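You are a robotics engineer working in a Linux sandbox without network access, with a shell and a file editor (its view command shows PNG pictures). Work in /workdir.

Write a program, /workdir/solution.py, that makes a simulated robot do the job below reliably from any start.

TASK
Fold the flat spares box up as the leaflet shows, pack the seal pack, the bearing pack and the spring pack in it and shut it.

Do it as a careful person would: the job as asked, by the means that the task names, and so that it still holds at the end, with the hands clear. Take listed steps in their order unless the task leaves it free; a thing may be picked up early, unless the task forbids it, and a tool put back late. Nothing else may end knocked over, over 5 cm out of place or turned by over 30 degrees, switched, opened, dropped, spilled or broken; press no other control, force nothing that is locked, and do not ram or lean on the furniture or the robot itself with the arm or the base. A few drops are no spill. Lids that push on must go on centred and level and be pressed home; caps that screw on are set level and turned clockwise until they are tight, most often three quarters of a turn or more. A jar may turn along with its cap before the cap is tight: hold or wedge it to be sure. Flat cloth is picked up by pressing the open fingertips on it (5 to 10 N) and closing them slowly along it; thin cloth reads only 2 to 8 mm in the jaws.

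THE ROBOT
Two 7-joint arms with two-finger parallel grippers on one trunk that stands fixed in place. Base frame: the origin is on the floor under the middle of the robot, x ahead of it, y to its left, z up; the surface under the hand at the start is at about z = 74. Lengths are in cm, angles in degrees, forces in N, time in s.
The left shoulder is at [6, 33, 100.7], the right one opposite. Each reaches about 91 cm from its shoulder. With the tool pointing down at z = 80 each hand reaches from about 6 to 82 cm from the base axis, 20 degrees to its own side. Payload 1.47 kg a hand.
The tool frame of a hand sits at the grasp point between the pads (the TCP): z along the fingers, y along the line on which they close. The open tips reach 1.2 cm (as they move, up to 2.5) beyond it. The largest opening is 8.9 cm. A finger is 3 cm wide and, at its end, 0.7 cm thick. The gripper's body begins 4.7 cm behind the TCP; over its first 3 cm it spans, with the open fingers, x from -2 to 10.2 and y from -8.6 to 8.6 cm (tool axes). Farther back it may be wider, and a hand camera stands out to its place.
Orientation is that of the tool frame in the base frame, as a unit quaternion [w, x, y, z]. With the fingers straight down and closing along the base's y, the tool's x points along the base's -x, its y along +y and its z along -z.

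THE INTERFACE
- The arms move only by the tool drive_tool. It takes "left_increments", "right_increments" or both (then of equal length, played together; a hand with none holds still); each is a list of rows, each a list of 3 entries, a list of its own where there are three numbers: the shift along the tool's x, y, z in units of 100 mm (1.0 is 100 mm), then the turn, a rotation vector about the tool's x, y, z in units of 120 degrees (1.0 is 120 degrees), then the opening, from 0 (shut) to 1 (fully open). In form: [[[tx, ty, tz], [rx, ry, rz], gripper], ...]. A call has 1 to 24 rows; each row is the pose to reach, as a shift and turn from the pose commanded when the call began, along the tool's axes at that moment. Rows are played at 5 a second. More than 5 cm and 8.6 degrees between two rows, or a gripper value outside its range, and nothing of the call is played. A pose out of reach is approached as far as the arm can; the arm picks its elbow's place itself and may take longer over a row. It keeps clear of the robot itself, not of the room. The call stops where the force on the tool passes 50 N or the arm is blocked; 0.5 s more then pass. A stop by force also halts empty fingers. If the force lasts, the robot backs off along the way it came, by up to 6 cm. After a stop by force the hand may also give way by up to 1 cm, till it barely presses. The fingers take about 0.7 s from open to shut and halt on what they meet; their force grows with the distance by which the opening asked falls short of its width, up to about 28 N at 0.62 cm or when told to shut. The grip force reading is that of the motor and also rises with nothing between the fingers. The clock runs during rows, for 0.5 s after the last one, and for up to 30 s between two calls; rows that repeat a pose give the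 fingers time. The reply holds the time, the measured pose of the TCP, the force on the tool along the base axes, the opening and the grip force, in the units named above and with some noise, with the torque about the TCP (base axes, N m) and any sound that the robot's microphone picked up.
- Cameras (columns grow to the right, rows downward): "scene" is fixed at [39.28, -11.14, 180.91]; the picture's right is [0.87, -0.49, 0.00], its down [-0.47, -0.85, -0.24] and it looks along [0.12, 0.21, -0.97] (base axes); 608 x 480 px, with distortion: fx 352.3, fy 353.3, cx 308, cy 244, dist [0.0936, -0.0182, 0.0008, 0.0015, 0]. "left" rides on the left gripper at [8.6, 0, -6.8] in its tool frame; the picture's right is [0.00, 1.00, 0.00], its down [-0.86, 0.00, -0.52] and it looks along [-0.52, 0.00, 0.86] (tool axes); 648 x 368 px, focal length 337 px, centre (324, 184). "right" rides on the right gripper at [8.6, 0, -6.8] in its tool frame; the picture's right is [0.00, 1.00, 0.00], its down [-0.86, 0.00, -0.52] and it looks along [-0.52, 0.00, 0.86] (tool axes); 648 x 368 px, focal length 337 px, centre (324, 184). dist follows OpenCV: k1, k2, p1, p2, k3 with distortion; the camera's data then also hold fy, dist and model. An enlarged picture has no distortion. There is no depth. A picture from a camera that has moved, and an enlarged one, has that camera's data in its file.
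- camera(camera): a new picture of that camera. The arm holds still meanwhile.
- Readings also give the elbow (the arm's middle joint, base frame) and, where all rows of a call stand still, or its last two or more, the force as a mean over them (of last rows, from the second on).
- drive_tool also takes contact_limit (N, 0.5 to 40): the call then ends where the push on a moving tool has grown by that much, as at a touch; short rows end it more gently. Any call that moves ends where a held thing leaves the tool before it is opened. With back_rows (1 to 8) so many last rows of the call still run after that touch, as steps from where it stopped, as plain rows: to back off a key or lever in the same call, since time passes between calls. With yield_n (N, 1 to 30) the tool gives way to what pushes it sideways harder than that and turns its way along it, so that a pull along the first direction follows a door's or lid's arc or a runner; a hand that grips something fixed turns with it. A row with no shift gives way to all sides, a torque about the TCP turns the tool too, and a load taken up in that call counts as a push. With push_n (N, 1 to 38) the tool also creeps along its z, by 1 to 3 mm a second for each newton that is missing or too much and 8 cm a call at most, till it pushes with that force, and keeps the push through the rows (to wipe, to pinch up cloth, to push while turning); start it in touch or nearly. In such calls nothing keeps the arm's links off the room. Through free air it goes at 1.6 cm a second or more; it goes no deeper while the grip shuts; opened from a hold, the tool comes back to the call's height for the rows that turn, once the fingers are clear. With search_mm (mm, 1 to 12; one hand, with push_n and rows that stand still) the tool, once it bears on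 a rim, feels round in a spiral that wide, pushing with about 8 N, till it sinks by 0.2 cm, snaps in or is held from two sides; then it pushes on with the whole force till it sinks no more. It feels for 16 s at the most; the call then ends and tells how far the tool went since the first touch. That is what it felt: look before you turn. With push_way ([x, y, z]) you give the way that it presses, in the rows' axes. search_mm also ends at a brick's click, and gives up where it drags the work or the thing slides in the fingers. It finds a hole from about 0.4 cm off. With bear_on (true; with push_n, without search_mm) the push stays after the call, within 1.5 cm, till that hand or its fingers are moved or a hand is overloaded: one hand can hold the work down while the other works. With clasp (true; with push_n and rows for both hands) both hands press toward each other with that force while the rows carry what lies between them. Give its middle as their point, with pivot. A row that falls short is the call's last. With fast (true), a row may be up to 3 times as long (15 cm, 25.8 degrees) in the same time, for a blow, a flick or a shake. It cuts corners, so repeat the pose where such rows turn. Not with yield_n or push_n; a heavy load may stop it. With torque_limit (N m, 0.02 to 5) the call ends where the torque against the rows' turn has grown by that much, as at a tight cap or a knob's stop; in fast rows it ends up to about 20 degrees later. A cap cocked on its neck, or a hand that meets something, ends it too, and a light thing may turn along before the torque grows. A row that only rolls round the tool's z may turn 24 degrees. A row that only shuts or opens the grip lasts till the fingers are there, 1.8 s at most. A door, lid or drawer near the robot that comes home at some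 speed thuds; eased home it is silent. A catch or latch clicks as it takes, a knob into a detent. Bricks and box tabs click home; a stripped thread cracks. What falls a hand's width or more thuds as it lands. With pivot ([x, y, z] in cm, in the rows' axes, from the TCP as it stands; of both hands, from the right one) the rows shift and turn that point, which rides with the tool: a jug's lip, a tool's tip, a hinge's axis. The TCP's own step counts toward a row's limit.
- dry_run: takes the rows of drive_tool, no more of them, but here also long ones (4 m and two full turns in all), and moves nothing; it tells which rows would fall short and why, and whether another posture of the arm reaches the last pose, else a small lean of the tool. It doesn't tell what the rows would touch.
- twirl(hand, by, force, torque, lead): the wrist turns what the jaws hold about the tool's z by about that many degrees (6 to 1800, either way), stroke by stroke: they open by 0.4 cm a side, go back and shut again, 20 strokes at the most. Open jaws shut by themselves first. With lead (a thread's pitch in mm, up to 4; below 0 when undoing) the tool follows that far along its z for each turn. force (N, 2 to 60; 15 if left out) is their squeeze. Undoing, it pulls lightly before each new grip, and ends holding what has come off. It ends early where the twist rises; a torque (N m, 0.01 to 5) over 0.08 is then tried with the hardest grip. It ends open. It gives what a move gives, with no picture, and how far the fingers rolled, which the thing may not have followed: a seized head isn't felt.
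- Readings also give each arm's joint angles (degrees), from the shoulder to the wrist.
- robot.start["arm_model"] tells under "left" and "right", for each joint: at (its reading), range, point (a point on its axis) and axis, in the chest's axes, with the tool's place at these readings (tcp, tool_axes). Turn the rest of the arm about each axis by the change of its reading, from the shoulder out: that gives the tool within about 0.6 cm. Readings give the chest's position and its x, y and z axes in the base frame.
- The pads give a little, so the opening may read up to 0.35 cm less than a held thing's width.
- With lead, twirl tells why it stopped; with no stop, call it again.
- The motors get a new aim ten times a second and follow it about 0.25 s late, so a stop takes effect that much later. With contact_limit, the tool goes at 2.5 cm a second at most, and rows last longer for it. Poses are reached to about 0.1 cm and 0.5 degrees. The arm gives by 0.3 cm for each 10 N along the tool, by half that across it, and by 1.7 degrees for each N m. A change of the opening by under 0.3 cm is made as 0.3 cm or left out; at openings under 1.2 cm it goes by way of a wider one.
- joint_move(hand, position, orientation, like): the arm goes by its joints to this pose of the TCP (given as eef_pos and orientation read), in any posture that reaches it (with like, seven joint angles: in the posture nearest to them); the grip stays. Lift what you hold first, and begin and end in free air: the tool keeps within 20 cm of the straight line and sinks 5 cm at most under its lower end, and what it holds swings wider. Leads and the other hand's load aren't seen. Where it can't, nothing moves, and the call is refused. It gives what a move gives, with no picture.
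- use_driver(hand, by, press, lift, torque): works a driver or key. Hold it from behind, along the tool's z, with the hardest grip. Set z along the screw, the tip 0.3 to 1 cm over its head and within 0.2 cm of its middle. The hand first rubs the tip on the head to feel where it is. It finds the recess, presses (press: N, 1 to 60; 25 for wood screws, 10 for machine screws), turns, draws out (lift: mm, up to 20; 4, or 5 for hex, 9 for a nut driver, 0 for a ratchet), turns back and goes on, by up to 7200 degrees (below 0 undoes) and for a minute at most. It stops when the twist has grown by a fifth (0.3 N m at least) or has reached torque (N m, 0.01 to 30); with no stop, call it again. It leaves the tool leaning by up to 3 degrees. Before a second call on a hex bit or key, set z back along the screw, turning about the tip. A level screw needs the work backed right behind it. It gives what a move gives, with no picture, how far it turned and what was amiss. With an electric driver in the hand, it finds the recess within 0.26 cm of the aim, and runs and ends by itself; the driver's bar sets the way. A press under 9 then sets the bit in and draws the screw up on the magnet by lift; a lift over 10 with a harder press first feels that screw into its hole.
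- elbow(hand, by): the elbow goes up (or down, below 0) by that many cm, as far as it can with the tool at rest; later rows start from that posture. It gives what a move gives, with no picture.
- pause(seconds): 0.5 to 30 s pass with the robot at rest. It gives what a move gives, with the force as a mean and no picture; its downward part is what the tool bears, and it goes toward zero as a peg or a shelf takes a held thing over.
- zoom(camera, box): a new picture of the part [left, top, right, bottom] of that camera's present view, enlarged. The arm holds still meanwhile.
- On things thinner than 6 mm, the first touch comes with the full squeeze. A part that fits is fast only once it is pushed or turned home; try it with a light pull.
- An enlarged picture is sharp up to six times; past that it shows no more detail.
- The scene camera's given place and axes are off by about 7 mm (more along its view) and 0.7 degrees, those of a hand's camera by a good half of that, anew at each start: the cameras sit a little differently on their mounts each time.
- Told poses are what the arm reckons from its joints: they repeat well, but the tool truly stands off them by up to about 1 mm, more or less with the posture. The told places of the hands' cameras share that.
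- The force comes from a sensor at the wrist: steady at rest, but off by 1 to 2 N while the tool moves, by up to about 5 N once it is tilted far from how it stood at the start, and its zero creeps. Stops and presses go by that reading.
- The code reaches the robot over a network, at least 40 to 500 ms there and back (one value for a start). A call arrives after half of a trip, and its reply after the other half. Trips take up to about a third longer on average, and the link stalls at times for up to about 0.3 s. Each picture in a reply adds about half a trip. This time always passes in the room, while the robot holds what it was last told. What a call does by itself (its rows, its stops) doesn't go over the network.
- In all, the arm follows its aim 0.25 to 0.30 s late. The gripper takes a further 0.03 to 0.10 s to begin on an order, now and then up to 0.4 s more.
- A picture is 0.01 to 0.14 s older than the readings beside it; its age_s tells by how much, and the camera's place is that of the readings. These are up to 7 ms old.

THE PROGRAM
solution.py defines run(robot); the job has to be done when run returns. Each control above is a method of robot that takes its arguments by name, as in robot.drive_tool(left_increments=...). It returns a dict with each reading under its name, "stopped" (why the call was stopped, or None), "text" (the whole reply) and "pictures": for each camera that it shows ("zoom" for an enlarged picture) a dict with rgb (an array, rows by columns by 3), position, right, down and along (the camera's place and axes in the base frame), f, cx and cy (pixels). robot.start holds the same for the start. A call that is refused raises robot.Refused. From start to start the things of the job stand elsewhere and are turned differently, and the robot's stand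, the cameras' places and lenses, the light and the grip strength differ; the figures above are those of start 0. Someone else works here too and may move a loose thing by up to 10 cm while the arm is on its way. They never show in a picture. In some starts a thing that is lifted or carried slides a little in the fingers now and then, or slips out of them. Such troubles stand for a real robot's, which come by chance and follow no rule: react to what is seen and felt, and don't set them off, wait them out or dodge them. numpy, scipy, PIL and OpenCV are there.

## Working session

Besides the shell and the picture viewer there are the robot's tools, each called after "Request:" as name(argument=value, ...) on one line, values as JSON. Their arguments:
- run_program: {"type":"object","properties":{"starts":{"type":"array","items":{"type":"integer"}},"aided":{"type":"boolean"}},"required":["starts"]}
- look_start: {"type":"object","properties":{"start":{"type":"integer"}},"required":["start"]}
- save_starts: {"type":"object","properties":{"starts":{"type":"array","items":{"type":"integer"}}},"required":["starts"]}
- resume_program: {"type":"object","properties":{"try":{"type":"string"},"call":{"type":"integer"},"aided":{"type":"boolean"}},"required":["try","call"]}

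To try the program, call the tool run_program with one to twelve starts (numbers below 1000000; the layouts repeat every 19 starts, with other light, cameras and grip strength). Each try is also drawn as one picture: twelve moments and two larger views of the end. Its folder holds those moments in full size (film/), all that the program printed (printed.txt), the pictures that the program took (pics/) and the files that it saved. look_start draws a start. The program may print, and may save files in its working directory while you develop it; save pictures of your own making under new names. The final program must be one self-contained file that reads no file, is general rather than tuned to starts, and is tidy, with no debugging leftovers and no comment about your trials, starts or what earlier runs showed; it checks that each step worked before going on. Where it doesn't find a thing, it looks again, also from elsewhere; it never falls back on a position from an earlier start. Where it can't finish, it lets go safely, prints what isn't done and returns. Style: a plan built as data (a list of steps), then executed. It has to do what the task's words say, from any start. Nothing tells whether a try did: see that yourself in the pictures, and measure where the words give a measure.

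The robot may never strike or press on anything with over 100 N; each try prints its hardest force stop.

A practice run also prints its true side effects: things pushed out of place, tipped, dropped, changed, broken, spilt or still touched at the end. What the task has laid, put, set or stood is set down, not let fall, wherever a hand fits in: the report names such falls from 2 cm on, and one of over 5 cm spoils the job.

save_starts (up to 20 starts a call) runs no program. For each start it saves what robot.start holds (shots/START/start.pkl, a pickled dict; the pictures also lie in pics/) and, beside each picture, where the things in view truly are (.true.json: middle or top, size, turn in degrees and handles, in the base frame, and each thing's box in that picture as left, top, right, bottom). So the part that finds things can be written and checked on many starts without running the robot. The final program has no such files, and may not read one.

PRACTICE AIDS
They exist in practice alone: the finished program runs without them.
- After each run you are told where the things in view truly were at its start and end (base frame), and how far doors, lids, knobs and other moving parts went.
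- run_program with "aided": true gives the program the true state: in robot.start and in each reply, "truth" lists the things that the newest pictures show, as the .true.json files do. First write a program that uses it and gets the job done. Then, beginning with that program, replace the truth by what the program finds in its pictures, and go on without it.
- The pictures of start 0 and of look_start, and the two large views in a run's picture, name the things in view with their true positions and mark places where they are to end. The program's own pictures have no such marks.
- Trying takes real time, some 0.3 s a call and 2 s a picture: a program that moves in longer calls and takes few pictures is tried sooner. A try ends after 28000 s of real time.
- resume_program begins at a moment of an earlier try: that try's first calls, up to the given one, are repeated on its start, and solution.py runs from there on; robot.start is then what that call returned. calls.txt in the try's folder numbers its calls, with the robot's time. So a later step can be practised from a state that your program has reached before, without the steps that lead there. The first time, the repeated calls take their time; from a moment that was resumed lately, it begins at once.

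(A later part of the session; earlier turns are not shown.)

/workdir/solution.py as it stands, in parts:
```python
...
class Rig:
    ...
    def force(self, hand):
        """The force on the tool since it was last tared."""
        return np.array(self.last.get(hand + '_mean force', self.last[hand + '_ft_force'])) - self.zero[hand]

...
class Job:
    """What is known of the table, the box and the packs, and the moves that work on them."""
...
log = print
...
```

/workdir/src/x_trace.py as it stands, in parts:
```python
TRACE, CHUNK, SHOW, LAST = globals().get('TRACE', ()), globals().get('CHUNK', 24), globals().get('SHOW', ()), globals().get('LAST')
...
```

```bash
cd /workdir/src; cat > x_a.py <<'EOF'
WHO=('right',); TRACE=('front wall up',); CHUNK=2; SHOW=('fw','wt','iw'); LAST='front wall up'; TRIES=1; CAMS=('scene',); BELOW=9.5
_land=Job.land
def land(self,*a):
    r=_land(self,*a); log('   floor %.2f'%r, (self.rig.force(self.holder[0])@self.box.R).round(0)); return r
Job.land=land
EOF
./mk 061_start4 "front wall up" x_a.py x_trace.py; grep -n "raise_front" -A32 ../runs/053_start13/solution.py 2>/dev/null | head -60; ls ../runs/053_start13
```

```text
fold the front wall up call 210
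1089:    def raise_front(self):
1090-        """Lift the front wall by the edge of the inner wall, rubbed upward with one pad, and push it upright."""
1091-        hand, gap = 'right', 4
1092-        self.hold('left', 0, 4.5, bearing=75)
1093-
1094-        def tip(out, up):
1095-            return self.box.tip([0, -6.43 - out, up], -EX, lean(6, EY), gap, at=(0, -gap / 2, 0))
1096-
1097-        def catch():
1098-            self.rig.move(hand, tip(10.7, floor), tip(9.9, floor), step=0.5)
1099-            self.rig.press(hand, [self.rig.cmd[hand]] * 6, 7, way=self.box.R[:, 1])
1100-
1101-        def rub(*heights):
1102-            start, now = self.rig.cmd[hand], self.rig.tip(hand, (0, -gap / 2, 0))[2] - self.eyes.table - floor
1103-            poses = [start.moved(self.box.R @ [0, (z * z - now * now) / 15, z - now]) for z in heights]
1104-            self.rig.press(hand, poses, 7, way=self.box.R[:, 1], settle=2)
1105-
1106-        self.rig.move(hand, tip(10.9, 9))
1107-        floor = self.land(hand, tip(10.8, 0))
1108-        catch()
1109-        rub(0.2, 0.4, 0.6, 0.9, 1.2, 1.6, 2.0)
1110-        rub(2.4, 2.8, 3.2, 3.6, 4.0)
1111-        self.rig.wait(15)
1112-        self.rig.sync(hand)
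1113-        self.rig.move(hand, tip(10, 1.5), tip(10.7, 0.6), step=1)
1114-        catch()
1115-        rub(0.2, 0.4, 0.6, 0.9, 1.2, 1.6, 2.0)
1116-        rub(2.4, 2.8, 3.2, 3.6, 4.0)
1117-        rub(4.3, 4.6, 4.9, 5.2)
1118-        rub(5.4, 5.6, 5.8, 6.0)
1119-        self.rig.move(hand, tip(5, 5.8), tip(3, 6.3), tip(0.1, 6.3), tip(-0.5, 6.3), step=0.6, settle=6)
1120-        self.rig.move(hand, tip(2, 7), tip(7, 7.5), tip(8.5, 11), step=1.5)
1121-        self.watch(hand)
--
1415:    Step('fold the front wall up', Job.raise_front, (), 4),
1416-    Step('roll the inner wall over and lock its tabs', Job.roll_front, (), 3),
1417-    Step('fold the back wall and the lid up', Job.raise_back, (), 3),
1418-    Step('fold the wings up', Job.roll_wings, (), 3),
1419-    Step('fold the left wing in', Job.pinch_wing, ('left',), 3),
1420-    Step('fold the right wing in', Job.pinch_wing, ('right',), 3),
1421-    Step('fold the flap in', Job.fold_flap, (), 3),
1422-    *[Step(f'pack the {name}', Job.put_in, (name,), 5) for name in PACKS],
1423-    Step('shut the lid', Job.shut_lid, (), 4),
1424-]
1425-
1426-
1427-def attempt(job, step):
1428-    """Try a step till it has worked, looking afresh after any trouble."""
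1429-    for _ in range(step.tries):
1430-        try:
1431-            if step.action(job, *step.arguments):
1432-                return True
1433-            print(f'{step.name}: it did not work')
1434-        except Trouble as trouble:
1435-            print(f'{step.name}: {trouble}')
1436-            try:
1437-                job.let_go()
1438-                if job.box:
1439-                    job.watch(*HANDS)
1440-                    job.look()
calls.txt
data.pkl
film
film.png
log.txt
pics
printed.txt
solution.py
states.pkl
```

Request:
resume_program(try="061_start4", call=210, aided=true)

```text
start 4: the program ran to its end; ended at 461 s after 48 calls; force stops 0; side effects: sb box is still touched; picture: runs/062_start4/film.png
truly, at the start (base frame, cm): flat spares box middle [53.5, -15.4, 74.1], turned -92.0 degrees; seal pack middle [47.8, 11.5, 74.9], turned -27.0 degrees; flat spares box inside top [53.7, -15.4, 74.3], turned -92.0 degrees; bearing pack middle [60.9, -40.7, 74.9], turned 86.0 degrees; spring pack middle [77.0, -44.8, 74.9], turned 82.0 degrees; flat spares box left side middle [53.9, -2.8, 74.1], turned to 0.0 degrees (shut 90.0, open 0.0); flat spares box left back ear middle [62.7, -3.1, 74.1], turned to 0.0 degrees (shut 90.0, open 0.0); flat spares box left front ear middle [44.9, -2.6, 74.1], turned to -0.0 degrees (shut 90.0, open 0.0); flat spares box right front ear middle [44.2, -27.7, 74.1], turned to -0.0 degrees (shut 90.0, open 0.0); flat spares box right side middle [53.2, -28.0, 74.1], turned to 0.0 degrees (shut 90.0, open 0.0); flat spares box left lid wing middle [71.3, -4.4, 74.1], turned to 0.0 degrees (shut 90.0, open 0.0); flat spares box right back ear middle [61.9, -28.2, 74.1], turned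 to 0.0 degrees (shut 90.0, open 0.0); flat spares box back wall middle [62.4, -15.7, 74.1], turned to -0.0 degrees (shut 90.0, open 0.0); flat spares box front wall middle [44.7, -15.1, 74.1], turned to -0.0 degrees (shut 90.0, open 0.0); flat spares box wall top middle [42.0, -15.1, 74.1], turned to -0.0 degrees (shut 90.0, open 0.0); flat spares box inner wall middle [39.3, -15.0, 74.1], turned to -0.0 degrees (shut 90.0, open 0.0)
truly, at the end (base frame, cm): flat spares box middle [53.4, -9.5, 74.1], turned 90.0 degrees; seal pack middle [47.5, 19.9, 74.9], turned -27.0 degrees; flat spares box inside top [53.3, -9.5, 74.3], turned 90.0 degrees; bearing pack middle [60.9, -40.7, 74.9], turned 86.0 degrees; spring pack middle [70.9, -44.7, 74.9], turned 81.0 degrees; flat spares box right back ear middle [47.6, -1.8, 76.8], turned to 94.9 degrees (shut 90.0, open 0.0); flat spares box back wall middle [44.6, -9.5, 74.2], turned to 0.1 degrees (shut 90.0, open 0.0); flat spares box right side middle [53.5, 0.9, 76.6], turned to 84.0 degrees (shut 90.0, open 0.0); flat spares box left back ear middle [47.5, -17.2, 76.8], turned to 94.1 degrees (shut 90.0, open 0.0); flat spares box right front ear middle [59.9, -2.1, 76.8], turned to 82.3 degrees (shut 90.0, open 0.0); flat spares box front wall middle [61.9, -9.6, 75.4], turned to 30.6 degrees (shut 90.0, open 0.0); flat spares box left side middle [53.3, -19.9, 76.6], turned to 84.4 degrees (shut 90.0, open 0.0); flat spares box left front ear middle [59.8, -17.1, 76.8], turned to 82.1 degrees (shut 90.0, open 0.0); flat spares box wall top middle [64.1, -9.6, 76.9], turned to 35.8 degrees (shut 90.0, open 0.0); flat spares box lid middle [36.3, -9.4, 74.1], turned to -0.3 degrees (shut 90.0, open 0.0); flat spares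 box inner wall middle [65.0, -9.6, 79.5], turned to 5.1 degrees (shut 90.0, open 0.0)
truly, parts that move: flat spares box left side turns from 90 (shut) to 0 (open) degrees: 0 at the start, 0 to 146.1 on the way, 84.4 at the end; flat spares box left back ear turns from 90 (shut) to 0 (open) degrees: 0 at the start, -27.9 to 159.7 on the way, 94.1 at the end; flat spares box left front ear turns from 90 (shut) to 0 (open) degrees: -0 at the start, -27.9 to 150.7 on the way, 82.1 at the end; flat spares box right front ear turns from 90 (shut) to 0 (open) degrees: -0 at the start, -22.8 to 150.8 on the way, 82.3 at the end; flat spares box right side turns from 90 (shut) to 0 (open) degrees: 0 at the start, 0 to 144.2 on the way, 84 at the end; flat spares box left lid wing turns from 90 (shut) to 0 (open) degrees: 0 at the start, 0 to 0 on the way, 0 at the end; flat spares box right back ear turns from 90 (shut) to 0 (open) degrees: 0 at the start, -22.7 to 159.8 on the way, 94.9 at the end; flat spares box back wall turns from 90 (shut) to 0 (open) degrees: -0 at the start, -0 to 0.1 on the way, 0.1 at the end
```

```bash
cd /workdir/src; ./lg
```

```text
== runs/062_start4
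[210] t=393 fold the front wall up
  [217] look 0.91/175 at 53.3 -9.3 90 err 0.01 -0.00 0.1 | ls 86(+0) lfe 82(+3) lbe 95(+0) rs 88(+0) rfe 82(+4) rbe 94(+1)
  T219  r [ -0.9 -15.2   7.1] g4.0 F[ 0.  0. -0.] fw 0 wt -0 iw 0 box [-0.  0.] -0
  T221  r [ -1.  -15.2   0.9] g4.0 F[ 0. -0. -0.] fw 0 wt -0 iw 0 box [-0.  0.] -0
  T223  r [ -1.1 -15.2   0.3] g4.0 F[-0.  0.  0.] fw 0 wt -0 iw 0 box [-0.  -0.1] -0
  T225  r [ -1.  -15.5   0.1] g4.0 F[-1.  0.  4.] fw 0 wt -0 iw 0 box [-0.  -0.1] 0
   floor -0.06 [ 4.  6. 26.]
  T227  r [ -1.  -14.5   0.1] g4.1 F[ 0. -5.  4.] fw 0 wt -0 iw 0 box [-0.  -0.1] 0
  T229  r [ -1.  -14.4   0.1] g4.1 F[ 1. -7.  4.] fw 0 wt -0 iw 0 box [-0.  -0.1] 0
  T231  r [ -1.1 -14.3   1.7] g4.1 F[ 0. -6.  0.] fw 5 wt 4 iw 4 box [-0.1 -0.1] -0
  T233  r [ -1.1 -13.5   4. ] g4.1 F[-0. -5. -0.] fw 14 wt 9 iw 8 box [-0.1 -0.1] -0
  T236  r [ -0.8 -14.8   0.6] g4.0 F[-0.  0.  0.] fw 0 wt 1 iw 1 box [-0.1 -0.1] -0
  T238  r [ -0.9 -14.4   0.2] g4.1 F[ 2. -8.  0.] fw 1 wt 1 iw 1 box [-0.1 -0.1] -0
  T240  r [ -0.9 -14.5   0.1] g4.1 F[ 1. -7.  1.] fw 0 wt 1 iw 1 box [-0.2 -0.1] -0
  T242  r [ -0.9 -14.2   2. ] g4.1 F[ 0. -6. -0.] fw 7 wt 5 iw 4 box [-0.2 -0.1] -0
  T244  r [ -0.9 -13.6   4. ] g4.1 F[-0. -4. -0.] fw 15 wt 10 iw 8 box [-0.2 -0.1] -0
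  T246  r [ -0.9 -12.8   5.3] g4.1 F[-1. -4.  0.] fw 22 wt 11 iw 10 box [-0.2 -0.1] -0
  T248  r [ -0.9 -12.3   6.1] g4.1 F[-0. -4.  1.] fw 28 wt 11 iw 10 box [-0.2 -0.1] -0
  T250  r [-1.  -7.4  6.6] g4.1 F[ 0. -4.  3.] fw 40 wt 52 iw 15 box [-0.2 -0.1] -0
  T252  r [-1.  -3.8  6.6] g4.0 F[-1. -2.  4.] fw 63 wt 70 iw 14 box [-0.2 -0.1] -0
  T254  r [ -0.9 -11.1   7.5] g4.0 F[-0. -0. -0.] fw 31 wt 36 iw 5 box [-0.2 -0.1] -0
  [258] look 0.79/141 at 53.4 -9.5 90 err 0.01 -0.04 0.1 | fw 31(+31) wt 36(-35) iw 5(-4) rs 84(+1)
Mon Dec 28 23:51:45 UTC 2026
```

```bash
cd /workdir/src; grep -h -A3 "front wall up" ../runs/05[2-6]*/log.txt | grep -E "look.*fw|STOP" | head -20; ls ../runs/062_start4/pics | tail -30; grep -n "def raise_front" -B2 -A40 ../dev/*.py | head -5; ls ../dev
```

```text
  [170] look 0.92/141 at 53.9 -9.3 90 err 0.17 -0.07 0.3 | fw 46(-2)
   [196] STOP right hand out of reach, approached as far as the arm can: row 8 (row 8: the arm is stretched; short by 0.6 cm and 0.0 degrees)
   [198] STOP right hand out of reach, approached as far as the arm can: row 2 (row 2: the arm is stretched; short by 1.8 cm and 0.0 degrees)
   [200] STOP stopped in row 2 (left hand): the force on the tool changed by as much as was asked; the commanded pose now lies on the row's line
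   [202] STOP right hand out of reach, approached as far as the arm can: row 1 (row 1: the arm is stretched; short by 0.6 cm and 0.0 degrees)
   [209] STOP right hand out of reach, approached as far as the arm can: row 1 (row 1: the arm is stretched; short by 0.9 cm and 0.0 degrees)
   [211] STOP right hand out of reach, approached as far as the arm can: row 1 (row 1: the arm is stretched; short by 1.0 cm and 0.0 degrees)
   [213] STOP stopped in row 2 (left hand): the force on the tool changed by as much as was asked; the commanded pose now lies on the row's line
   [215] STOP right hand out of reach, approached as far as the arm can: row 1 (row 1: the arm is stretched; short by 1.0 cm and 0.0 degrees)
   [217] STOP right hand out of reach, approached as far as the arm can: row 1 (row 1: the arm is stretched; short by 1.0 cm and 0.0 degrees)
  [180] look 0.91/136 at 54.1 -9.7 90 err 0.14 -0.09 0.3 | fw 46(-1) wt 4(+1) iw 1(+3) ls 76(+1) rfe 81(+3)
  [193] look 0.95/156 at 53.3 -9.5 90 err 0.11 0.08 -0.4 | fw 47(-2)
  [227] look 0.97/155 at 52.6 -9.7 437 err 0.04 -0.01 -0.2 | fw 0(-1)
  [249] look 0.98/154 at 52.6 -9.7 437 err 0.01 -0.03 -0.3 | fw 0(-1) rfe 94(+3)
  [271] look 0.97/158 at 52.7 -9.7 437 err 0.07 -0.05 -0.3 | fw 0(-1) rfe 94(+3)
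  [293] look 0.97/153 at 52.7 -9.8 437 err 0.02 -0.06 0.1 | fw 0(-1) rfe 94(+3)
   [153] STOP left hand out of reach, approached as far as the arm can: row 10 (row 10: joint 7 at its end (1 is at the shoulder); short by 1.5 
   [159] STOP left hand out of reach, approached as far as the arm can: row 10 (row 10: joint 7 at its end (1 is at the shoulder); short by 1.5 
   [165] STOP left hand out of reach, approached as far as the arm can: row 10 (row 10: joint 7 at its end (1 is at the shoulder); short by 1.5 
   [171] STOP left hand out of reach, approached as far as the arm can: row 10 (row 10: joint 7 at its end (1 is at the shoulder); short by 1.5 
271_scene.json
271_scene.png
273_scene.json
273_scene.png
275_scene.json
275_scene.png
278_scene.json
278_scene.png
280_scene.json
280_scene.png
282_scene.json
282_scene.png
284_scene.json
284_scene.png
286_scene.json
286_scene.png
288_scene.json
288_scene.png
290_scene.json
290_scene.png
292_scene.json
292_scene.png
294_scene.json
294_scene.png
296_scene.json
296_scene.png
299_left.json
299_left.png
300_right.json
300_right.png
am.py
e1.py
e10.py
e11.py
e12.py
e13.py
e14.py
e15.py
e16.py
e17.py
e18.py
e19.py
e2.py
e20.py
e21.py
e22.py
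e23.py
e24.py
e25.py
e26.py
e27.py
e28.py
e29.py
e3.py
e30.py
e31.py
e32.py
e4.py
e5.py
e6.py
e7.py
e8.py
e9.py
hp
kin.py
lg
lg2
lg3
lib0.py
mk.sh
mont.py
sk1.py
sk2.py
sk3.py
sk4.py
sk5.py
sk6.py
t1.py
vis0.py
```

```bash
cd /workdir/src; cat > /tmp/v.py <<'EOF'
import cv2,glob,numpy as np
fs=sorted(glob.glob('/workdir/runs/062_start4/pics/*_scene.png'))[-6:]
ims=[cv2.resize(cv2.imread(f)[130:290,230:430],None,fx=2.4,fy=2.4,interpolation=cv2.INTER_CUBIC) for f in fs]
o=np.vstack([np.hstack(ims[:3]),np.hstack(ims[3:])]); cv2.imwrite('/tmp/m.png',o)
EOF
python3 /tmp/v.py; ls ../runs/062_start4/film; sed -n 1,20p ../runs/062_start4/calls.txt | cut -c1-150; grep -n -A12 "front" ../dev/sk3.py | head -80
```

```text
00_159s.png
01_190s.png
02_230s.png
03_277s.png
04_329s.png
05_387s.png
06_412s.png
07_418s.png
08_439s.png
09_445s.png
10_452s.png
11_461s.png
1 5.4 s joint_move
2 7.5 s joint_move
3 8.7 s drive_tool
4 8.8 s camera
5 8.9 s camera
6 10.4 s drive_tool
7 10.5 s camera
8 10.6 s camera
9 15.1 s drive_tool
10 15.2 s camera
11 16.4 s drive_tool
12 18.1 s drive_tool
13 19.7 s drive_tool
14 21.3 s drive_tool
15 22.3 s drive_tool
16 23.7 s drive_tool
17 25.1 s drive_tool
18 28.7 s drive_tool
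19 32.3 s drive_tool
20 32.4 s camera
53:def front_up(g, B, h, gap=5, pre=0.9, X=0):
54-    s = SGN[h]; L = 10.2
55-    def T(d, z, gap=gap, tilt=4):
56-        return B.tip([X, -6.43 - d, z], z=lean(tilt, [0, 1, 0]) * [1, 1, 1], x=[s, 0, 0], g=gap, at=(0, s * gap / 2, 0))
57-    def rep(tag):
58-        p = tipin(g, B, h, (0, s * g.cmd[h].g / 2, 0)); F = B.R.T @ meanF(g, h)
59-        print(f'  {tag}: d {-6.43-p[1]:.2f} z {p[2]:.2f} Fout {-F[1]:.1f} Fz {F[2]:.1f}')
60-    g.go(**{h: [rise(g, h, 9), T(L + 1.2, 9), T(L + 1.2, 1)]})
61-    g.go(**{h: [T(L + 0.8, -0.05)] + [T(L - pre, 0)] * 3}, step=0.5); rep('pre')
62-    way = lambda t: T((L - pre) * cosd(t), (L - pre / 2) * sind(t))
63-    g.go(**{h: [way(t) for t in (0.7, 1.5, 2.5, 4, 6, 8, 10, 10, 10)]}); rep('10'); g.angles()
64-    g.go(**{h: [way(t) for t in (13, 16, 20, 24, 28, 32, 32, 32)]}); rep('32'); g.angles()
65-    g.go(**{h: [way(t) for t in (37, 42, 48, 54, 54, 54)]}); rep('54'); g.angles()
--
70:def front_up(g, B, h, gap=4, n=7, X=-2):
71-    s = SGN[h]; L = 10.2
72-    def T(d, z, gap=gap, tilt=5):
73-        return B.tip([X, -6.43 - d, z], z=lean(tilt, [0, 1, 0]), x=[s, 0, 0], g=gap, at=(0, s * gap / 2, 0))
74-    def rep(tag):
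75-        p = tipin(g, B, h, (0, s * g.cmd[h].g / 2, 0)); F = B.R.T @ meanF(g, h)
76-        print(f'  {tag}: d {-6.43-p[1]:.2f} z {p[2]:.2f} Fout {-F[1]:.1f} Fz {F[2]:.1f}')
77-        return -6.43 - p[1], p[2]
78-    g.go(**{h: [rise(g, h, 9), T(L + 1.2, 9), T(L + 1.2, 0.6)]})
79-    g.go(**{h: [g.cmd[h]] * 3}, push_n=2); g.sync(h); d, z0 = rep('table')
80-    g.go(**{h: [T(L + 0.6, z0 + 0.08)]})
81-    way = (g.cmd[h].R.T @ B.R[:, 1]).tolist()
82-    g.go(**{h: [g.cmd[h]] * 5}, push_n=n, push_way=way); g.sync(h); d0, z = rep('pre')
--
101:def front_up(g, B, h, gap=4, n=7, X=-2):
102-    s = SGN[h]; L = 10.2
103-    def T(d, z, gap=gap, tilt=5):
104-        return B.tip([X, -6.43 - d, z], z=lean(tilt, [0, 1, 0]), x=[s, 0, 0], g=gap, at=(0, s * gap / 2, 0))
105-    def rep(tag):
106-        p = tipin(g, B, h, (0, s * g.cmd[h].g / 2, 0)); F = B.R.T @ meanF(g, h)
107-        print(f'  {tag}: d {-6.43-p[1]:.2f} z {p[2]:.2f} Fout {-F[1]:.1f} Fz {F[2]:.1f}')
108-        return -6.43 - p[1], p[2]
109-    g.go(**{h: [rise(g, h, 9), T(L + 1.2, 9), T(L + 1.2, 0.6)]})
110-    z0 = land(g, h, T(L + 1.0, 0)); rep('table')
111-    g.go(**{h: [T(L + 0.6, z0 + 0.03), T(L - 0.2, z0 + 0.03)]}, step=0.5)
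112-    way = (g.cmd[h].R.T @ B.R[:, 1]).tolist()
113-    g.go(**{h: [g.cmd[h]] * 8}, push_n=n, push_way=way); d0, z = rep('pre'); print(g.last['text'][:600])
--
126:def front_up(g, B, h, gap=4, n=7, X=-2):
127-    s = SGN[h]; L = 10.2
128-    def T(d, z, gap=gap, tilt=6):
129-        return B.tip([X, -6.43 - d, z], z=lean(tilt, [0, 1, 0]), x=[s, 0, 0], g=gap, at=(0, s * gap / 2, 0))
130-    def rep(tag):
131-        p = tipin(g, B, h, (0, s * g.cmd[h].g / 2, 0)); F = B.R.T @ meanF(g, h)
132-        print(f'  {tag}: d {-6.43-p[1]:.2f} z {p[2]:.2f} Fout {-F[1]:.1f} Fz {F[2]:.1f}')
133-        return -6.43 - p[1], p[2]
134-    g.go(**{h: [rise(g, h, 9), T(L + 0.7, 9), T(L + 0.7, 0.6)]})
135-    z0 = land(g, h, T(L + 0.6, 0)); rep('table')
136-    way = (g.cmd[h].R.T @ B.R[:, 1]).tolist()
137-    def catch():
138-        g.go(**{h: [T(L + 0.5, z0), T(L - 0.3, z0)]}, step=0.5)
```

View /tmp/m.png

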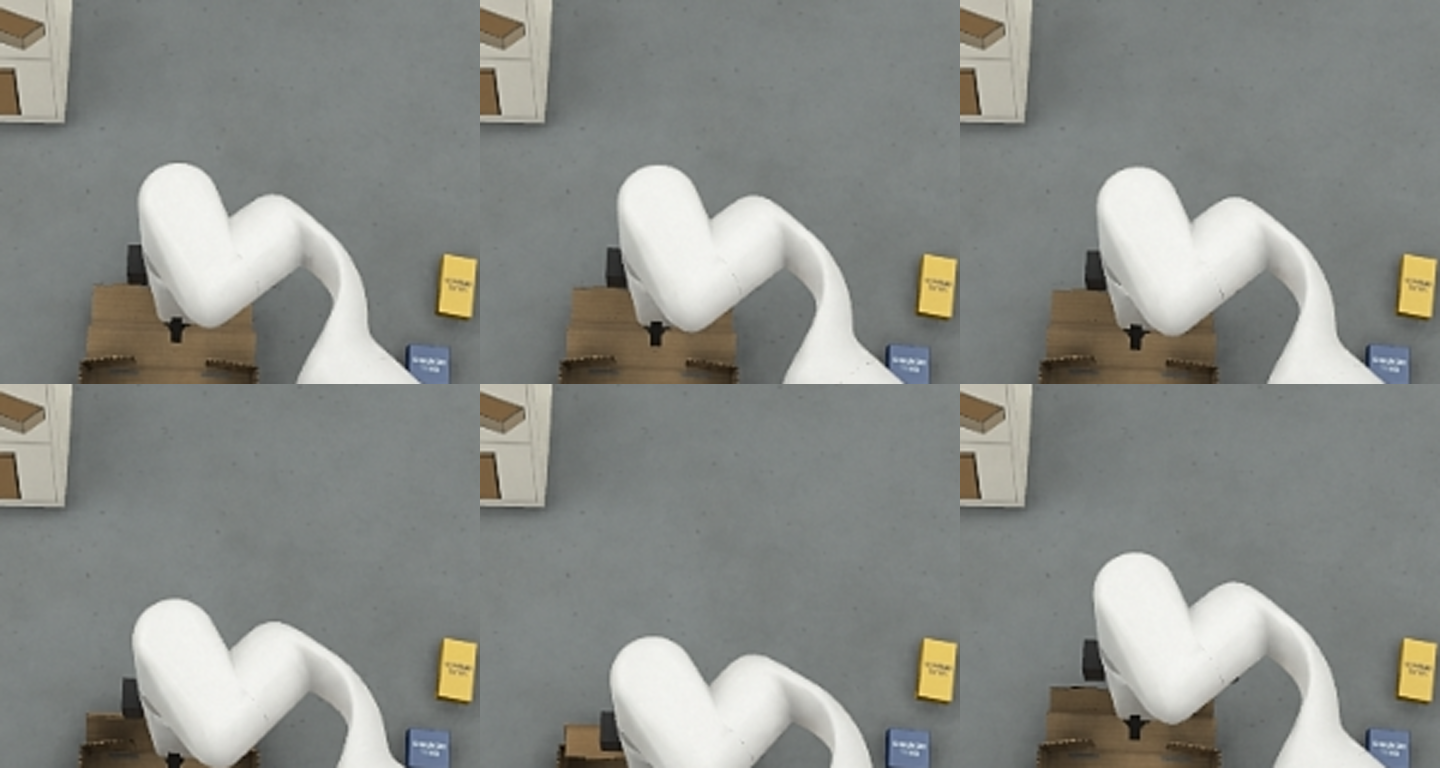

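```bash
cd /workdir; sed -n 126,175p dev/sk3.py; grep -l "Fout" runs/*/printed.txt runs/*/log.txt 2>/dev/null | tail -5
```

```text
def front_up(g, B, h, gap=4, n=7, X=-2):
    s = SGN[h]; L = 10.2
    def T(d, z, gap=gap, tilt=6):
        return B.tip([X, -6.43 - d, z], z=lean(tilt, [0, 1, 0]), x=[s, 0, 0], g=gap, at=(0, s * gap / 2, 0))
    def rep(tag):
        p = tipin(g, B, h, (0, s * g.cmd[h].g / 2, 0)); F = B.R.T @ meanF(g, h)
        print(f'  {tag}: d {-6.43-p[1]:.2f} z {p[2]:.2f} Fout {-F[1]:.1f} Fz {F[2]:.1f}')
        return -6.43 - p[1], p[2]
    g.go(**{h: [rise(g, h, 9), T(L + 0.7, 9), T(L + 0.7, 0.6)]})
    z0 = land(g, h, T(L + 0.6, 0)); rep('table')
    way = (g.cmd[h].R.T @ B.R[:, 1]).tolist()
    def catch():
        g.go(**{h: [T(L + 0.5, z0), T(L - 0.3, z0)]}, step=0.5)
        g.go(**{h: [g.cmd[h]] * 6}, push_n=n, push_way=way); rep('pre')
    def up(hs, n=n):
        g.sync(h)
        c = g.cmd[h]; d, z = rep('from')
        ins = lambda q: (q * q) / (2 * 7.5)
        g.go(**{h: [c.moved(B.R @ [0, ins(q) - ins(z - z0), q - (z - z0)]) for q in hs] + [c.moved(B.R @ [0, ins(hs[-1]) - ins(z - z0), hs[-1] - (z - z0)])] * 2}, push_n=n, push_way=way)
        rep('to'); g.angles()
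    catch()
    up([0.2, 0.4, 0.6, 0.9, 1.2, 1.6, 2.0])
    up([2.4, 2.8, 3.2, 3.6, 4.0])
    g.call('pause', seconds=15); rep('dwelt'); g.angles()
    g.sync(h)
    g.go(**{h: [T(L - 0.2, 1.5), T(L + 0.5, 0.6)]}, step=1); g.angles()
    catch()
    up([0.2, 0.4, 0.6, 0.9, 1.2, 1.6, 2.0])
    up([2.4, 2.8, 3.2, 3.6, 4.0])
    up([4.3, 4.6, 4.9, 5.2])
    up([5.4, 5.6, 5.8, 6.0])
    g.sync(h)
    return T, rep

def hold_back(g, B, h, X, Y, n=28, tilt=15, up=9):
    s = SGN[h]
    u = np.array([s * sind(15), cosd(15), 0])
    k = dict(z=lean(tilt, -u), x=u, at=(1.5, 0, 0))
    g.go(**{h: [rise(g, h, up), B.tip([X, Y, up], **k), B.tip([X, Y, 0.6], **k)]})
    bear(g, h, n, rows=6)

def roller(g, B, h, X=0):
    s = SGN[h]
    def T(Y, z, gap):
        return B.tip([X, Y, z], x=[s, 0, 0], g=gap, at=(0, -s * (gap / 2 + 0.28), 0))
    def P(psi, r=3.7):
        Y = -6.43 + 0.64 * sind(psi / 2) + r * sind(psi) - 0.44 * cosd(psi)
        z = 4.93 + 0.64 * cosd(psi / 2) + r * cosd(psi) + 0.14 * sind(psi)
        back = np.interp(psi, [110, 130], [-8.0, -6.65])
        return T(Y, z, max(Y - 0.28 - back, 4 if psi < 90 else 0))
runs/021_start16/log.txt
runs/029_start16/log.txt
runs/030_start16/log.txt
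runs/031_start16/log.txt
runs/032_start16/log.txt
```

```bash
cd /workdir; for r in 029 030 031 032; do echo == $r; grep -A1 -E "Fout" runs/${r}_start16/log.txt | cut -c1-170 | grep -v "^--" | head -34; done | head -120
```

```text
== 029
  pre: d 3.83 z -0.10 Fout 24.8 Fz 5.0 []
    t 347.6 box [64.2, -8.0, 78.4] 91.0 35 {'lid': 6.8, 'bw': 28.6, 'rbe': 81.8, 'ls': 90.8, 'lfe': 89.6, 'lbe': 86.1, 'wt': 78.2, 'iw': 100.8, 'fw': 89.5, 'rs': 88.5}
  22: d 3.57 z 0.89 Fout 23.1 Fz 1.3 []
    t 350.1 box [64.3, -8.0, 78.4] 91.0 35 {'lid': 6.8, 'bw': 28.6, 'rbe': 81.8, 'ls': 90.8, 'lfe': 89.6, 'lbe': 86.1, 'wt': 78.2, 'iw': 100.8, 'fw': 89.5, 'llw': 14.7, '
  62: d 1.22 z 2.63 Fout 4.1 Fz 1.4 []
    t 352.5 box [64.3, -8.0, 78.4] 91.0 35 {'lid': 6.8, 'bw': 28.6, 'rbe': 81.8, 'ls': 90.8, 'lfe': 89.6, 'lbe': 86.1, 'wt': 78.2, 'iw': 100.8, 'fw': 89.5, 'llw': 70.2, '
  set: d 4.41 z 0.66 Fout 0.3 Fz 0.0 []
    t 353.8 box [64.3, -8.0, 78.4] 91.0 35 {'lid': 6.8, 'bw': 28.6, 'rbe': 81.8, 'ls': 90.8, 'lfe': 89.6, 'lbe': 86.1, 'wt': 78.2, 'iw': 100.8, 'fw': 89.5, 'llw': 34.0, '
  140: d -1.82 z 2.06 Fout 3.3 Fz 1.8 []
    t 357.8 box [64.3, -8.0, 78.4] 91.0 35 {'lid': 6.8, 'bw': 28.6, 'rbe': 81.8, 'ls': 90.8, 'lfe': 89.6, 'lbe': 86.1, 'wt': 78.2, 'iw': 100.8, 'fw': 89.5, 'llw': 131.1, 
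  155: d -2.31 z 1.55 Fout 2.9 Fz 2.2 []
    t 359.1 box [64.3, -8.0, 78.4] 91.0 35 {'lid': 6.8, 'bw': 28.6, 'rbe': 81.8, 'ls': 90.8, 'lfe': 89.6, 'lbe': 86.1, 'wt': 78.2, 'iw': 100.8, 'fw': 89.5, 'llw': 146.6, 
  over: d -2.63 z 0.92 Fout 2.2 Fz 2.9 []
    t 360.4 box [64.3, -8.0, 78.4] 91.0 35 {'lid': 6.8, 'bw': 28.6, 'rbe': 81.8, 'ls': 90.8, 'lfe': 89.6, 'lbe': 86.1, 'wt': 78.2, 'iw': 100.8, 'fw': 89.5, 'llw': 162.9, 
  more: d -2.74 z 0.52 Fout 2.2 Fz 8.3 []
    t 361.8 box [64.3, -8.0, 78.4] 91.0 35 {'lid': 6.8, 'bw': 28.6, 'rbe': 81.8, 'ls': 90.8, 'lfe': 89.6, 'lbe': 86.1, 'wt': 78.2, 'iw': 100.8, 'fw': 89.5, 'llw': 172.0, 
  off: d 1.74 z 7.07 Fout 0.2 Fz -0.1 []
    t 380.4 box [64.3, -8.0, 78.4] 91.0 35 {'lid': 6.8, 'bw': 28.6, 'rbe': 81.9, 'ls': 90.8, 'lfe': 89.6, 'lbe': 86.1, 'wt': 78.2, 'iw': 100.8, 'fw': 89.5, 'llw': 103.5, 
  pre: d 3.43 z -0.09 Fout 18.0 Fz 11.2 []
    t 397.6 box [65.3, -8.3, 78.0] 91.0 31 {'lid': 6.4, 'bw': 24.5, 'rbe': 80.5, 'ls': 90.8, 'lfe': 89.6, 'lbe': 85.5, 'wt': 78.2, 'iw': 100.8, 'fw': 89.5, 'llw': 103.5, 
  22: d 3.14 z 0.67 Fout 10.7 Fz -1.3 []
    t 400.1 box [65.6, -8.1, 77.8] 92.0 30 {'lid': 6.4, 'bw': 24.5, 'lf': 7.4, 'rbe': 80.6, 'ls': 90.8, 'lfe': 89.6, 'lbe': 85.5, 'wt': 78.2, 'iw': 100.8, 'fw': 89.5, 'll
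  62: d 2.12 z 2.26 Fout 14.8 Fz -0.2 []
    t 402.4 box [66.0, -7.8, 77.8] 93.0 30 {'lid': 5.6, 'bw': 24.5, 'lf': 6.4, 'rbe': 80.5, 'ls': 90.8, 'lfe': 89.6, 'lbe': 85.5, 'wt': 78.2, 'iw': 100.8, 'fw': 89.5, 'll
  set: d 4.72 z 0.56 Fout 0.2 Fz -0.1 []
    t 403.8 box [66.0, -7.8, 77.8] 93.0 30 {'lid': 5.7, 'bw': 24.5, 'lf': 6.4, 'rbe': 80.5, 'ls': 90.8, 'lfe': 89.6, 'lbe': 85.5, 'wt': 78.2, 'iw': 100.8, 'fw': 89.5, 'll
  140: d -2.18 z 2.16 Fout 0.2 Fz -0.2 []
    t 407.9 box [66.0, -7.8, 77.9] 93.0 30 {'lid': 5.7, 'bw': 24.5, 'lf': 6.1, 'rbe': 80.5, 'ls': 90.8, 'lfe': 89.6, 'lbe': 85.5, 'wt': 78.2, 'iw': 100.8, 'fw': 89.5, 'll
  155: d -2.59 z 1.56 Fout 0.1 Fz -0.3 []
    t 409.4 box [66.0, -7.8, 77.9] 93.0 30 {'lid': 5.7, 'bw': 24.5, 'lf': 6.1, 'rbe': 80.5, 'ls': 90.8, 'lfe': 89.6, 'lbe': 85.5, 'wt': 78.2, 'iw': 100.8, 'fw': 89.5, 'll
  over: d -2.77 z 0.81 Fout 0.3 Fz -0.1 []
    t 411.0 box [66.0, -7.8, 77.9] 93.0 30 {'lid': 5.7, 'bw': 24.5, 'lf': 6.1, 'rbe': 80.5, 'ls': 90.8, 'lfe': 89.6, 'lbe': 85.5, 'wt': 78.2, 'iw': 100.8, 'fw': 89.5, 'll
  more: d -2.89 z 0.25 Fout 2.0 Fz 3.8 []
    t 412.7 box [66.0, -7.8, 77.9] 93.0 30 {'lid': 5.7, 'bw': 24.5, 'lf': 2.6, 'rbe': 80.5, 'ls': 90.8, 'lfe': 89.6, 'lbe': 85.5, 'wt': 78.2, 'iw': 100.8, 'fw': 89.5, 'll
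== 030
  pre: d 3.64 z -0.10 Fout 14.7 Fz 7.2 | holder [-0.51 13.75  0.74] [ 6.54  0.46 20.91] []
    t 398.1 box [65.0, -8.2, 77.9] 91.0 30 {'lid': 6.3, 'bw': 24.1, 'llw': 103.5, 'rbe': 80.4, 'lbe': 85.5, 'rs': 88.5, 'ls': 90.8, 'wt': 78.2, 'fw': 89.5, 'iw': 100.8}
  22: d 3.37 z 0.79 Fout 10.4 Fz -2.2 | holder [-0.57 13.58  0.75] [ 5.45 -1.07 22.4 ] []
    t 400.6 box [65.1, -8.1, 77.9] 91.0 30 {'lid': 6.3, 'bw': 24.1, 'llw': 103.5, 'lf': 12.5, 'rbe': 80.4, 'lbe': 85.5, 'rs': 88.5, 'ls': 90.8, 'wt': 78.2, 'fw': 89.5, 'i
  62: d 2.01 z 3.04 Fout 14.9 Fz 10.0 | holder [-0.59 13.54  0.75] [ 5.9  -1.31 23.07] []
    t 402.9 box [65.2, -8.2, 77.9] 91.0 30 {'lid': 6.3, 'bw': 24.1, 'llw': 103.5, 'lf': 51.2, 'rbe': 80.4, 'lbe': 85.5, 'rs': 88.5, 'ls': 90.8, 'wt': 78.2, 'fw': 89.5, 'i
  set: d 4.78 z 0.56 Fout 0.2 Fz -0.1 | holder [-0.58 13.54  0.75] [ 6.09 -0.66 23.7 ] []
    t 404.3 box [65.2, -8.2, 77.9] 91.0 30 {'lid': 6.3, 'bw': 24.1, 'llw': 103.5, 'lf': 22.1, 'rbe': 80.4, 'lbe': 85.5, 'rs': 88.5, 'ls': 90.8, 'wt': 78.2, 'fw': 89.5, 'i
  140: d -2.08 z 2.23 Fout 4.0 Fz 4.2 | holder [-0.61 13.12  0.74] [ 3.05 -9.15 22.09] []
    t 408.4 box [65.8, -8.0, 77.9] 92.0 30 {'lid': 6.2, 'bw': 24.2, 'llw': 103.5, 'lf': 115.9, 'rbe': 80.4, 'lbe': 85.5, 'rs': 88.5, 'ls': 90.8, 'wt': 78.2, 'fw': 89.5, '
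  155: d -2.28 z 2.08 Fout 2.6 Fz 3.9 | holder [-0.61 13.12  0.74] [ 3.21 -9.03 22.1 ] []
    t 409.5 box [65.8, -8.0, 77.9] 92.0 30 {'lid': 6.2, 'bw': 24.2, 'llw': 103.5, 'lf': 122.2, 'rbe': 80.4, 'lbe': 85.5, 'rs': 88.5, 'ls': 90.8, 'wt': 78.2, 'fw': 89.5, '
  over: d -2.28 z 2.07 Fout 2.5 Fz 4.0 | holder [-0.62 13.12  0.74] [ 2.91 -9.13 21.8 ] []
    t 410.5 box [65.8, -8.0, 77.9] 92.0 30 {'lid': 6.2, 'bw': 24.2, 'llw': 103.5, 'lf': 122.1, 'rbe': 80.4, 'lbe': 85.5, 'rs': 88.5, 'ls': 90.8, 'wt': 78.2, 'fw': 89.5, '
  more: d -2.28 z 2.07 Fout 2.6 Fz 3.9 | holder [-0.62 13.12  0.74] [ 3.21 -9.03 22.3 ] []
    t 411.4 box [65.8, -8.0, 77.9] 92.0 30 {'lid': 6.2, 'bw': 24.2, 'llw': 103.5, 'lf': 122.1, 'rbe': 80.4, 'lbe': 85.5, 'rs': 88.5, 'ls': 90.8, 'wt': 78.2, 'fw': 89.5, '
  off: d 1.82 z 6.83 Fout 0.0 Fz 0.1 | holder [-0.62 13.13  0.74] [ 3.21 -8.93 22.2 ] []
    t 430.1 box [65.8, -8.0, 77.9] 92.0 30 {'lid': 6.2, 'bw': 24.2, 'llw': 103.5, 'lf': 72.7, 'rbe': 80.4, 'lbe': 85.5, 'rs': 88.5, 'ls': 90.8, 'wt': 78.2, 'fw': 89.5, 'i
== 031
  pre: d 3.67 z -0.07 Fout 14.0 Fz 7.1 | holder [ 1.73 13.88  0.65] [ 5.35  2.53 22.98] []
    t 397.3 box [64.9, -8.1, 78.1] 91.0 32 {'lid': 6.3, 'bw': 25.8, 'llw': 103.5, 'rbe': 81.0, 'lbe': 85.7, 'rs': 88.5, 'ls': 90.8, 'wt': 78.2, 'fw': 89.5, 'iw': 100.8}
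  22: d 3.39 z 0.78 Fout 9.7 Fz -2.5 | holder [ 1.68 13.74  0.7 ] [ 4.63  0.9  23.99] []
    t 399.9 box [65.1, -8.0, 78.1] 92.0 32 {'lid': 6.3, 'bw': 25.8, 'llw': 103.5, 'lf': 12.5, 'rbe': 81.0, 'lbe': 85.7, 'rs': 88.5, 'ls': 90.8, 'wt': 78.2, 'fw': 89.5, 'i
  62: d 1.42 z 2.94 Fout 0.3 Fz -0.2 | holder [ 1.67 13.71  0.7 ] [ 5.74  2.19 26.28] []
    t 402.2 box [65.1, -8.0, 78.1] 92.0 32 {'lid': 6.3, 'bw': 25.8, 'llw': 103.5, 'lf': 2.6, 'rbe': 81.0, 'lbe': 85.7, 'rs': 88.5, 'ls': 90.8, 'wt': 78.2, 'fw': 89.5, 'iw
  set: d 4.77 z 0.60 Fout 0.2 Fz -0.2 | holder [ 1.67 13.71  0.7 ] [ 5.82  2.04 26.1 ] []
    t 403.5 box [65.1, -8.0, 78.1] 92.0 32 {'lid': 6.3, 'bw': 25.8, 'llw': 103.5, 'lf': 2.6, 'rbe': 81.0, 'lbe': 85.7, 'rs': 88.5, 'ls': 90.8, 'wt': 78.2, 'fw': 89.5, 'iw
  140: d -2.10 z 2.07 Fout 0.3 Fz -0.3 | holder [ 1.66 13.71  0.7 ] [ 5.73  2.11 26.29] []
    t 408.3 box [65.1, -8.0, 78.1] 92.0 32 {'lid': 6.3, 'bw': 25.8, 'llw': 103.5, 'lf': 2.6, 'rbe': 81.0, 'lbe': 85.7, 'rs': 88.5, 'ls': 90.8, 'wt': 78.2, 'fw': 89.5, 'iw
  155: d -2.55 z 1.44 Fout 0.2 Fz -0.3 | holder [ 1.66 13.71  0.7 ] [ 5.68  2.1  26.22] []
    t 409.9 box [65.1, -8.0, 78.1] 92.0 32 {'lid': 6.3, 'bw': 25.8, 'llw': 103.5, 'lf': 2.6, 'rbe': 81.0, 'lbe': 85.7, 'rs': 88.5, 'ls': 90.8, 'wt': 78.2, 'fw': 89.5, 'iw
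  over: d -2.81 z 0.71 Fout 0.2 Fz -0.2 | holder [ 1.66 13.71  0.7 ] [ 5.65  2.08 26.21] []
    t 411.4 box [65.1, -8.0, 78.1] 92.0 32 {'lid': 6.3, 'bw': 25.8, 'llw': 103.5, 'lf': 2.6, 'rbe': 81.0, 'lbe': 85.7, 'rs': 88.5, 'ls': 90.8, 'wt': 78.2, 'fw': 89.5, 'iw
  more: d -2.86 z 0.20 Fout 2.0 Fz 4.4 | holder [ 1.66 13.71  0.7 ] [ 5.65  1.92 26.08] []
    t 413.0 box [65.1, -8.0, 78.1] 92.0 32 {'lid': 6.3, 'bw': 25.8, 'llw': 103.5, 'lf': 1.6, 'rbe': 81.0, 'lbe': 85.7, 'rs': 88.5, 'ls': 90.8, 'wt': 78.2, 'fw': 89.5, 'iw
  off: d 1.84 z 6.96 Fout 0.1 Fz -0.2 | holder [ 1.65 13.7   0.7 ] [ 5.52  1.74 26.  ] []
    t 431.5 box [65.1, -8.0, 78.1] 92.0 32 {'lid': 6.3, 'bw': 25.8, 'llw': 103.5, 'lf': 2.3, 'rbe': 81.0, 'lbe': 85.7, 'rs': 88.6, 'ls': 90.8, 'wt': 78.2, 'fw': 89.5, 'iw
  pre: d 4.00 z 0.04 Fout 18.1 Fz 9.3 | holder [-1.39 16.33  0.51] [-7.83  9.09 23.26] []
    t 452.2 box [65.2, -8.0, 78.0] 92.0 31 {'lid': 6.6, 'bw': 24.1, 'llw': 103.4, 'lf': 2.3, 'rbe': 80.4, 'lbe': 85.4, 'rs': 88.5, 'ls': 90.8, 'wt': 78.2, 'fw': 89.5, 'iw
  22: d 3.89 z 0.94 Fout 17.0 Fz 0.4 | holder [-1.4  16.3   0.51] [-7.99  9.05 23.49] []
    t 454.8 box [65.2, -8.0, 78.0] 92.0 31 {'lid': 6.6, 'bw': 24.1, 'llw': 103.4, 'rlw': 13.6, 'lf': 2.3, 'rbe': 80.4, 'lbe': 85.4, 'rs': 88.5, 'ls': 90.8, 'wt': 78.2, 'f
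  62: d 1.52 z 2.95 Fout 4.8 Fz 2.8 | holder [-1.42 16.27  0.51] [-7.99  8.58 23.33] []
    t 457.1 box [65.3, -8.0, 78.0] 92.0 31 {'lid': 6.6, 'bw': 24.1, 'llw': 103.4, 'rlw': 69.1, 'lf': 2.4, 'rbe': 80.4, 'lbe': 85.4, 'rs': 88.5, 'ls': 90.8, 'wt': 78.2, 'f
  set: d 4.51 z 0.71 Fout 0.5 Fz 0.8 | holder [-1.44 16.26  0.49] [-8.04  8.65 23.5 ] []
    t 458.5 box [65.3, -8.0, 78.0] 92.0 31 {'lid': 6.6, 'bw': 24.1, 'llw': 103.4, 'rlw': 33.4, 'lf': 2.4, 'rbe': 80.4, 'lbe': 85.4, 'rs': 88.5, 'ls': 90.8, 'wt': 78.2, 'f
  140: d -1.78 z 2.10 Fout 4.3 Fz 1.5 | holder [-1.43 16.26  0.49] [-7.88  8.49 23.31] []
    t 462.4 box [65.3, -8.0, 78.0] 92.0 31 {'lid': 6.6, 'bw': 24.1, 'llw': 103.4, 'rlw': 136.2, 'lf': 2.4, 'rbe': 80.4, 'lbe': 85.4, 'rs': 88.5, 'ls': 90.8, 'wt': 78.2, '
  155: d -2.27 z 1.57 Fout 3.6 Fz 2.7 | holder [-1.43 16.26  0.49] [-7.85  8.44 23.27] []
    t 463.9 box [65.3, -8.0, 78.0] 92.0 31 {'lid': 6.6, 'bw': 24.1, 'llw': 103.4, 'rlw': 151.7, 'lf': 2.4, 'rbe': 80.4, 'lbe': 85.4, 'rs': 88.6, 'ls': 90.8, 'wt': 78.2, '
  over: d -2.28 z 1.57 Fout 3.5 Fz 2.5 | holder [-1.43 16.25  0.49] [-7.85  8.39 23.22] []
    t 465.3 box [65.3, -8.0, 78.0] 92.0 31 {'lid': 6.6, 'bw': 24.1, 'llw': 103.4, 'rlw': 151.9, 'lf': 2.4, 'rbe': 80.4, 'lbe': 85.4, 'rs': 88.6, 'ls': 90.8, 'wt': 78.2, '
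  more: d -2.62 z 0.89 Fout 2.6 Fz 3.2 | holder [-1.43 16.25  0.49] [-7.8   8.36 23.24] []
    t 466.8 box [65.3, -8.0, 78.0] 92.0 31 {'lid': 6.6, 'bw': 24.1, 'llw': 103.4, 'rlw': 167.9, 'lf': 2.4, 'rbe': 80.4, 'lbe': 85.4, 'rs': 88.6, 'ls': 90.8, 'wt': 78.2, '
== 032
  pre: d 3.87 z -0.10 Fout 10.8 Fz 8.2 | holder [ 2.27 16.72  0.66] [ 6.99  6.01 23.17] []
    t 510.9 box [65.5, -8.1, 77.8] 92.0 29 {'rlw': 101.1, 'llw': 103.4, 'lf': 2.3, 'lid': 6.3, 'rbe': 79.8, 'lbe': 85.1, 'bw': 22.5, 'rs': 88.6, 'ls': 90.8, 'wt': 78.2, '
  pre: d 3.67 z -0.08 Fout 16.6 Fz 11.0 | holder [ 2.25 16.55  0.69] [ 5.82  2.75 22.99] []
    t 512.5 box [65.7, -8.0, 77.8] 92.0 29 {'rlw': 101.1, 'llw': 103.4, 'lf': 2.1, 'lid': 6.3, 'rbe': 79.8, 'lbe': 85.1, 'bw': 22.5, 'rs': 88.6, 'ls': 90.8, 'wt': 78.2, '
  30: d 3.29 z 0.91 Fout 10.3 Fz -1.2 | holder [ 2.18 16.37  0.68] [ 5.45  1.25 24.57] []
    t 515.0 box [65.9, -7.9, 77.8] 93.0 29 {'rlw': 101.1, 'llw': 103.4, 'lf': 16.4, 'lid': 6.3, 'rbe': 79.8, 'lbe': 85.1, 'bw': 22.5, 'rs': 88.6, 'ls': 90.8, 'wt': 78.2, 
  72: d 1.21 z 3.29 Fout 17.3 Fz 18.8 | holder [ 2.15 16.19  0.69] [ 5.12 -0.98 24.56] []
    t 517.3 box [66.1, -7.8, 77.8] 93.0 29 {'rlw': 101.1, 'llw': 103.4, 'lf': 62.1, 'lid': 6.3, 'rbe': 79.8, 'lbe': 85.1, 'bw': 22.5, 'rs': 88.6, 'ls': 90.8, 'wt': 78.2, 
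  set: d 4.74 z 0.56 Fout 0.0 Fz -0.1 | holder [ 2.15 16.19  0.69] [ 5.6  -0.07 25.7 ] []
    t 518.6 box [66.1, -7.8, 77.8] 93.0 29 {'rlw': 101.1, 'llw': 103.4, 'lf': 28.2, 'lid': 6.3, 'rbe': 79.8, 'lbe': 85.1, 'bw': 22.5, 'rs': 88.6, 'ls': 90.8, 'wt': 78.2, 
  140: d -2.01 z 2.22 Fout 4.5 Fz 4.5 | holder [ 2.17 15.87  0.68] [ 5.32 -3.31 26.62] []
    t 523.8 box [66.7, -7.0, 77.8] 96.0 29 {'rlw': 101.1, 'llw': 103.4, 'lf': 106.6, 'lid': 6.2, 'rbe': 79.8, 'lbe': 85.1, 'bw': 22.6, 'rs': 88.6, 'ls': 90.8, 'wt': 78.2,
  over: d -3.33 z 0.41 Fout 1.3 Fz 14.9 | holder [ 2.17 15.87  0.68] [ 5.25 -3.52 26.39] []
    t 526.2 box [66.7, -7.0, 77.8] 96.0 29 {'rlw': 101.1, 'llw': 103.4, 'lf': 172.0, 'lid': 6.2, 'rbe': 79.8, 'lbe': 85.1, 'bw': 22.6, 'rs': 88.6, 'ls': 90.8, 'wt': 78.2,
  off: d 1.81 z 7.06 Fout 0.0 Fz -0.1 | holder [ 2.16 15.88  0.68] [ 5.31 -3.16 26.3 ] []
    t 544.7 box [66.7, -7.0, 77.8] 96.0 29 {'rlw': 101.1, 'llw': 103.4, 'lf': 103.6, 'lid': 6.2, 'rbe': 79.8, 'lbe': 85.1, 'bw': 22.6, 'rs': 88.6, 'ls': 90.7, 'wt': 78.2,
```

```bash
cd /workdir; f=$(grep -l "dwelt" runs/*/log.txt runs/*/printed.txt 2>/dev/null | tail -1); echo $f; grep -A22 "dwelt" $f | head -40 | sed -E "s/box \[.*\{/{/; s/'(lid|bw|rbe|lbe|llw|rlw|lf)': [-0-9.]+,? ?//g" | cut -c1-130
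```

```text
runs/050_start16/log.txt
  dwelt: l F[-0.2  0.3  2. ] r F[-0.4 -0.1  0.4] []
    t 633.9 {'wt': 80.9, 'iw': 98.2, 'fw': 89.5, 'ls': 90.2, 'rs': 89.8}
calls 26
  90: l F[-0.4  0.7  0.6] r F[-0.4 -0.2  0.3] []
    t 637.0 {'wt': 80.9, 'iw': 98.2, 'fw': 89.5, 'ls': 90.2, 'rs': 89.8}
  87: l F[-0.4  0.7  0.5] r F[-0.4 -0.2  0.3] []
    t 638.7 {'wt': 80.9, 'iw': 98.2, 'fw': 89.5, 'ls': 90.2, 'rs': 89.8}
  84: l F[-0.4  0.7  0.4] r F[-0.4 -0.2  0.3] []
    t 640.4 {'wt': 80.9, 'iw': 98.2, 'fw': 89.5, 'ls': 90.2, 'rs': 89.8}
  80: l F[-0.3  0.7  0.5] r F[-0.4 -0.2  0.3] []
    t 642.2 {'wt': 80.9, 'iw': 98.2, 'fw': 89.5, 'ls': 90.2, 'rs': 89.8}
  76: l F[-0.2  0.7  0.3] r F[-0.4 -0.2  0.3] []
    t 643.9 {'wt': 80.9, 'iw': 98.2, 'fw': 89.5, 'ls': 90.2, 'rs': 89.8}
  later: l F[-0.3  0.6  0.3] r F[-0.4 -0.2  0.2] []
    t 664.6 {'wt': 80.9, 'iw': 98.2, 'fw': 89.5, 'ls': 90.2, 'rs': 89.8}
calls 40
```

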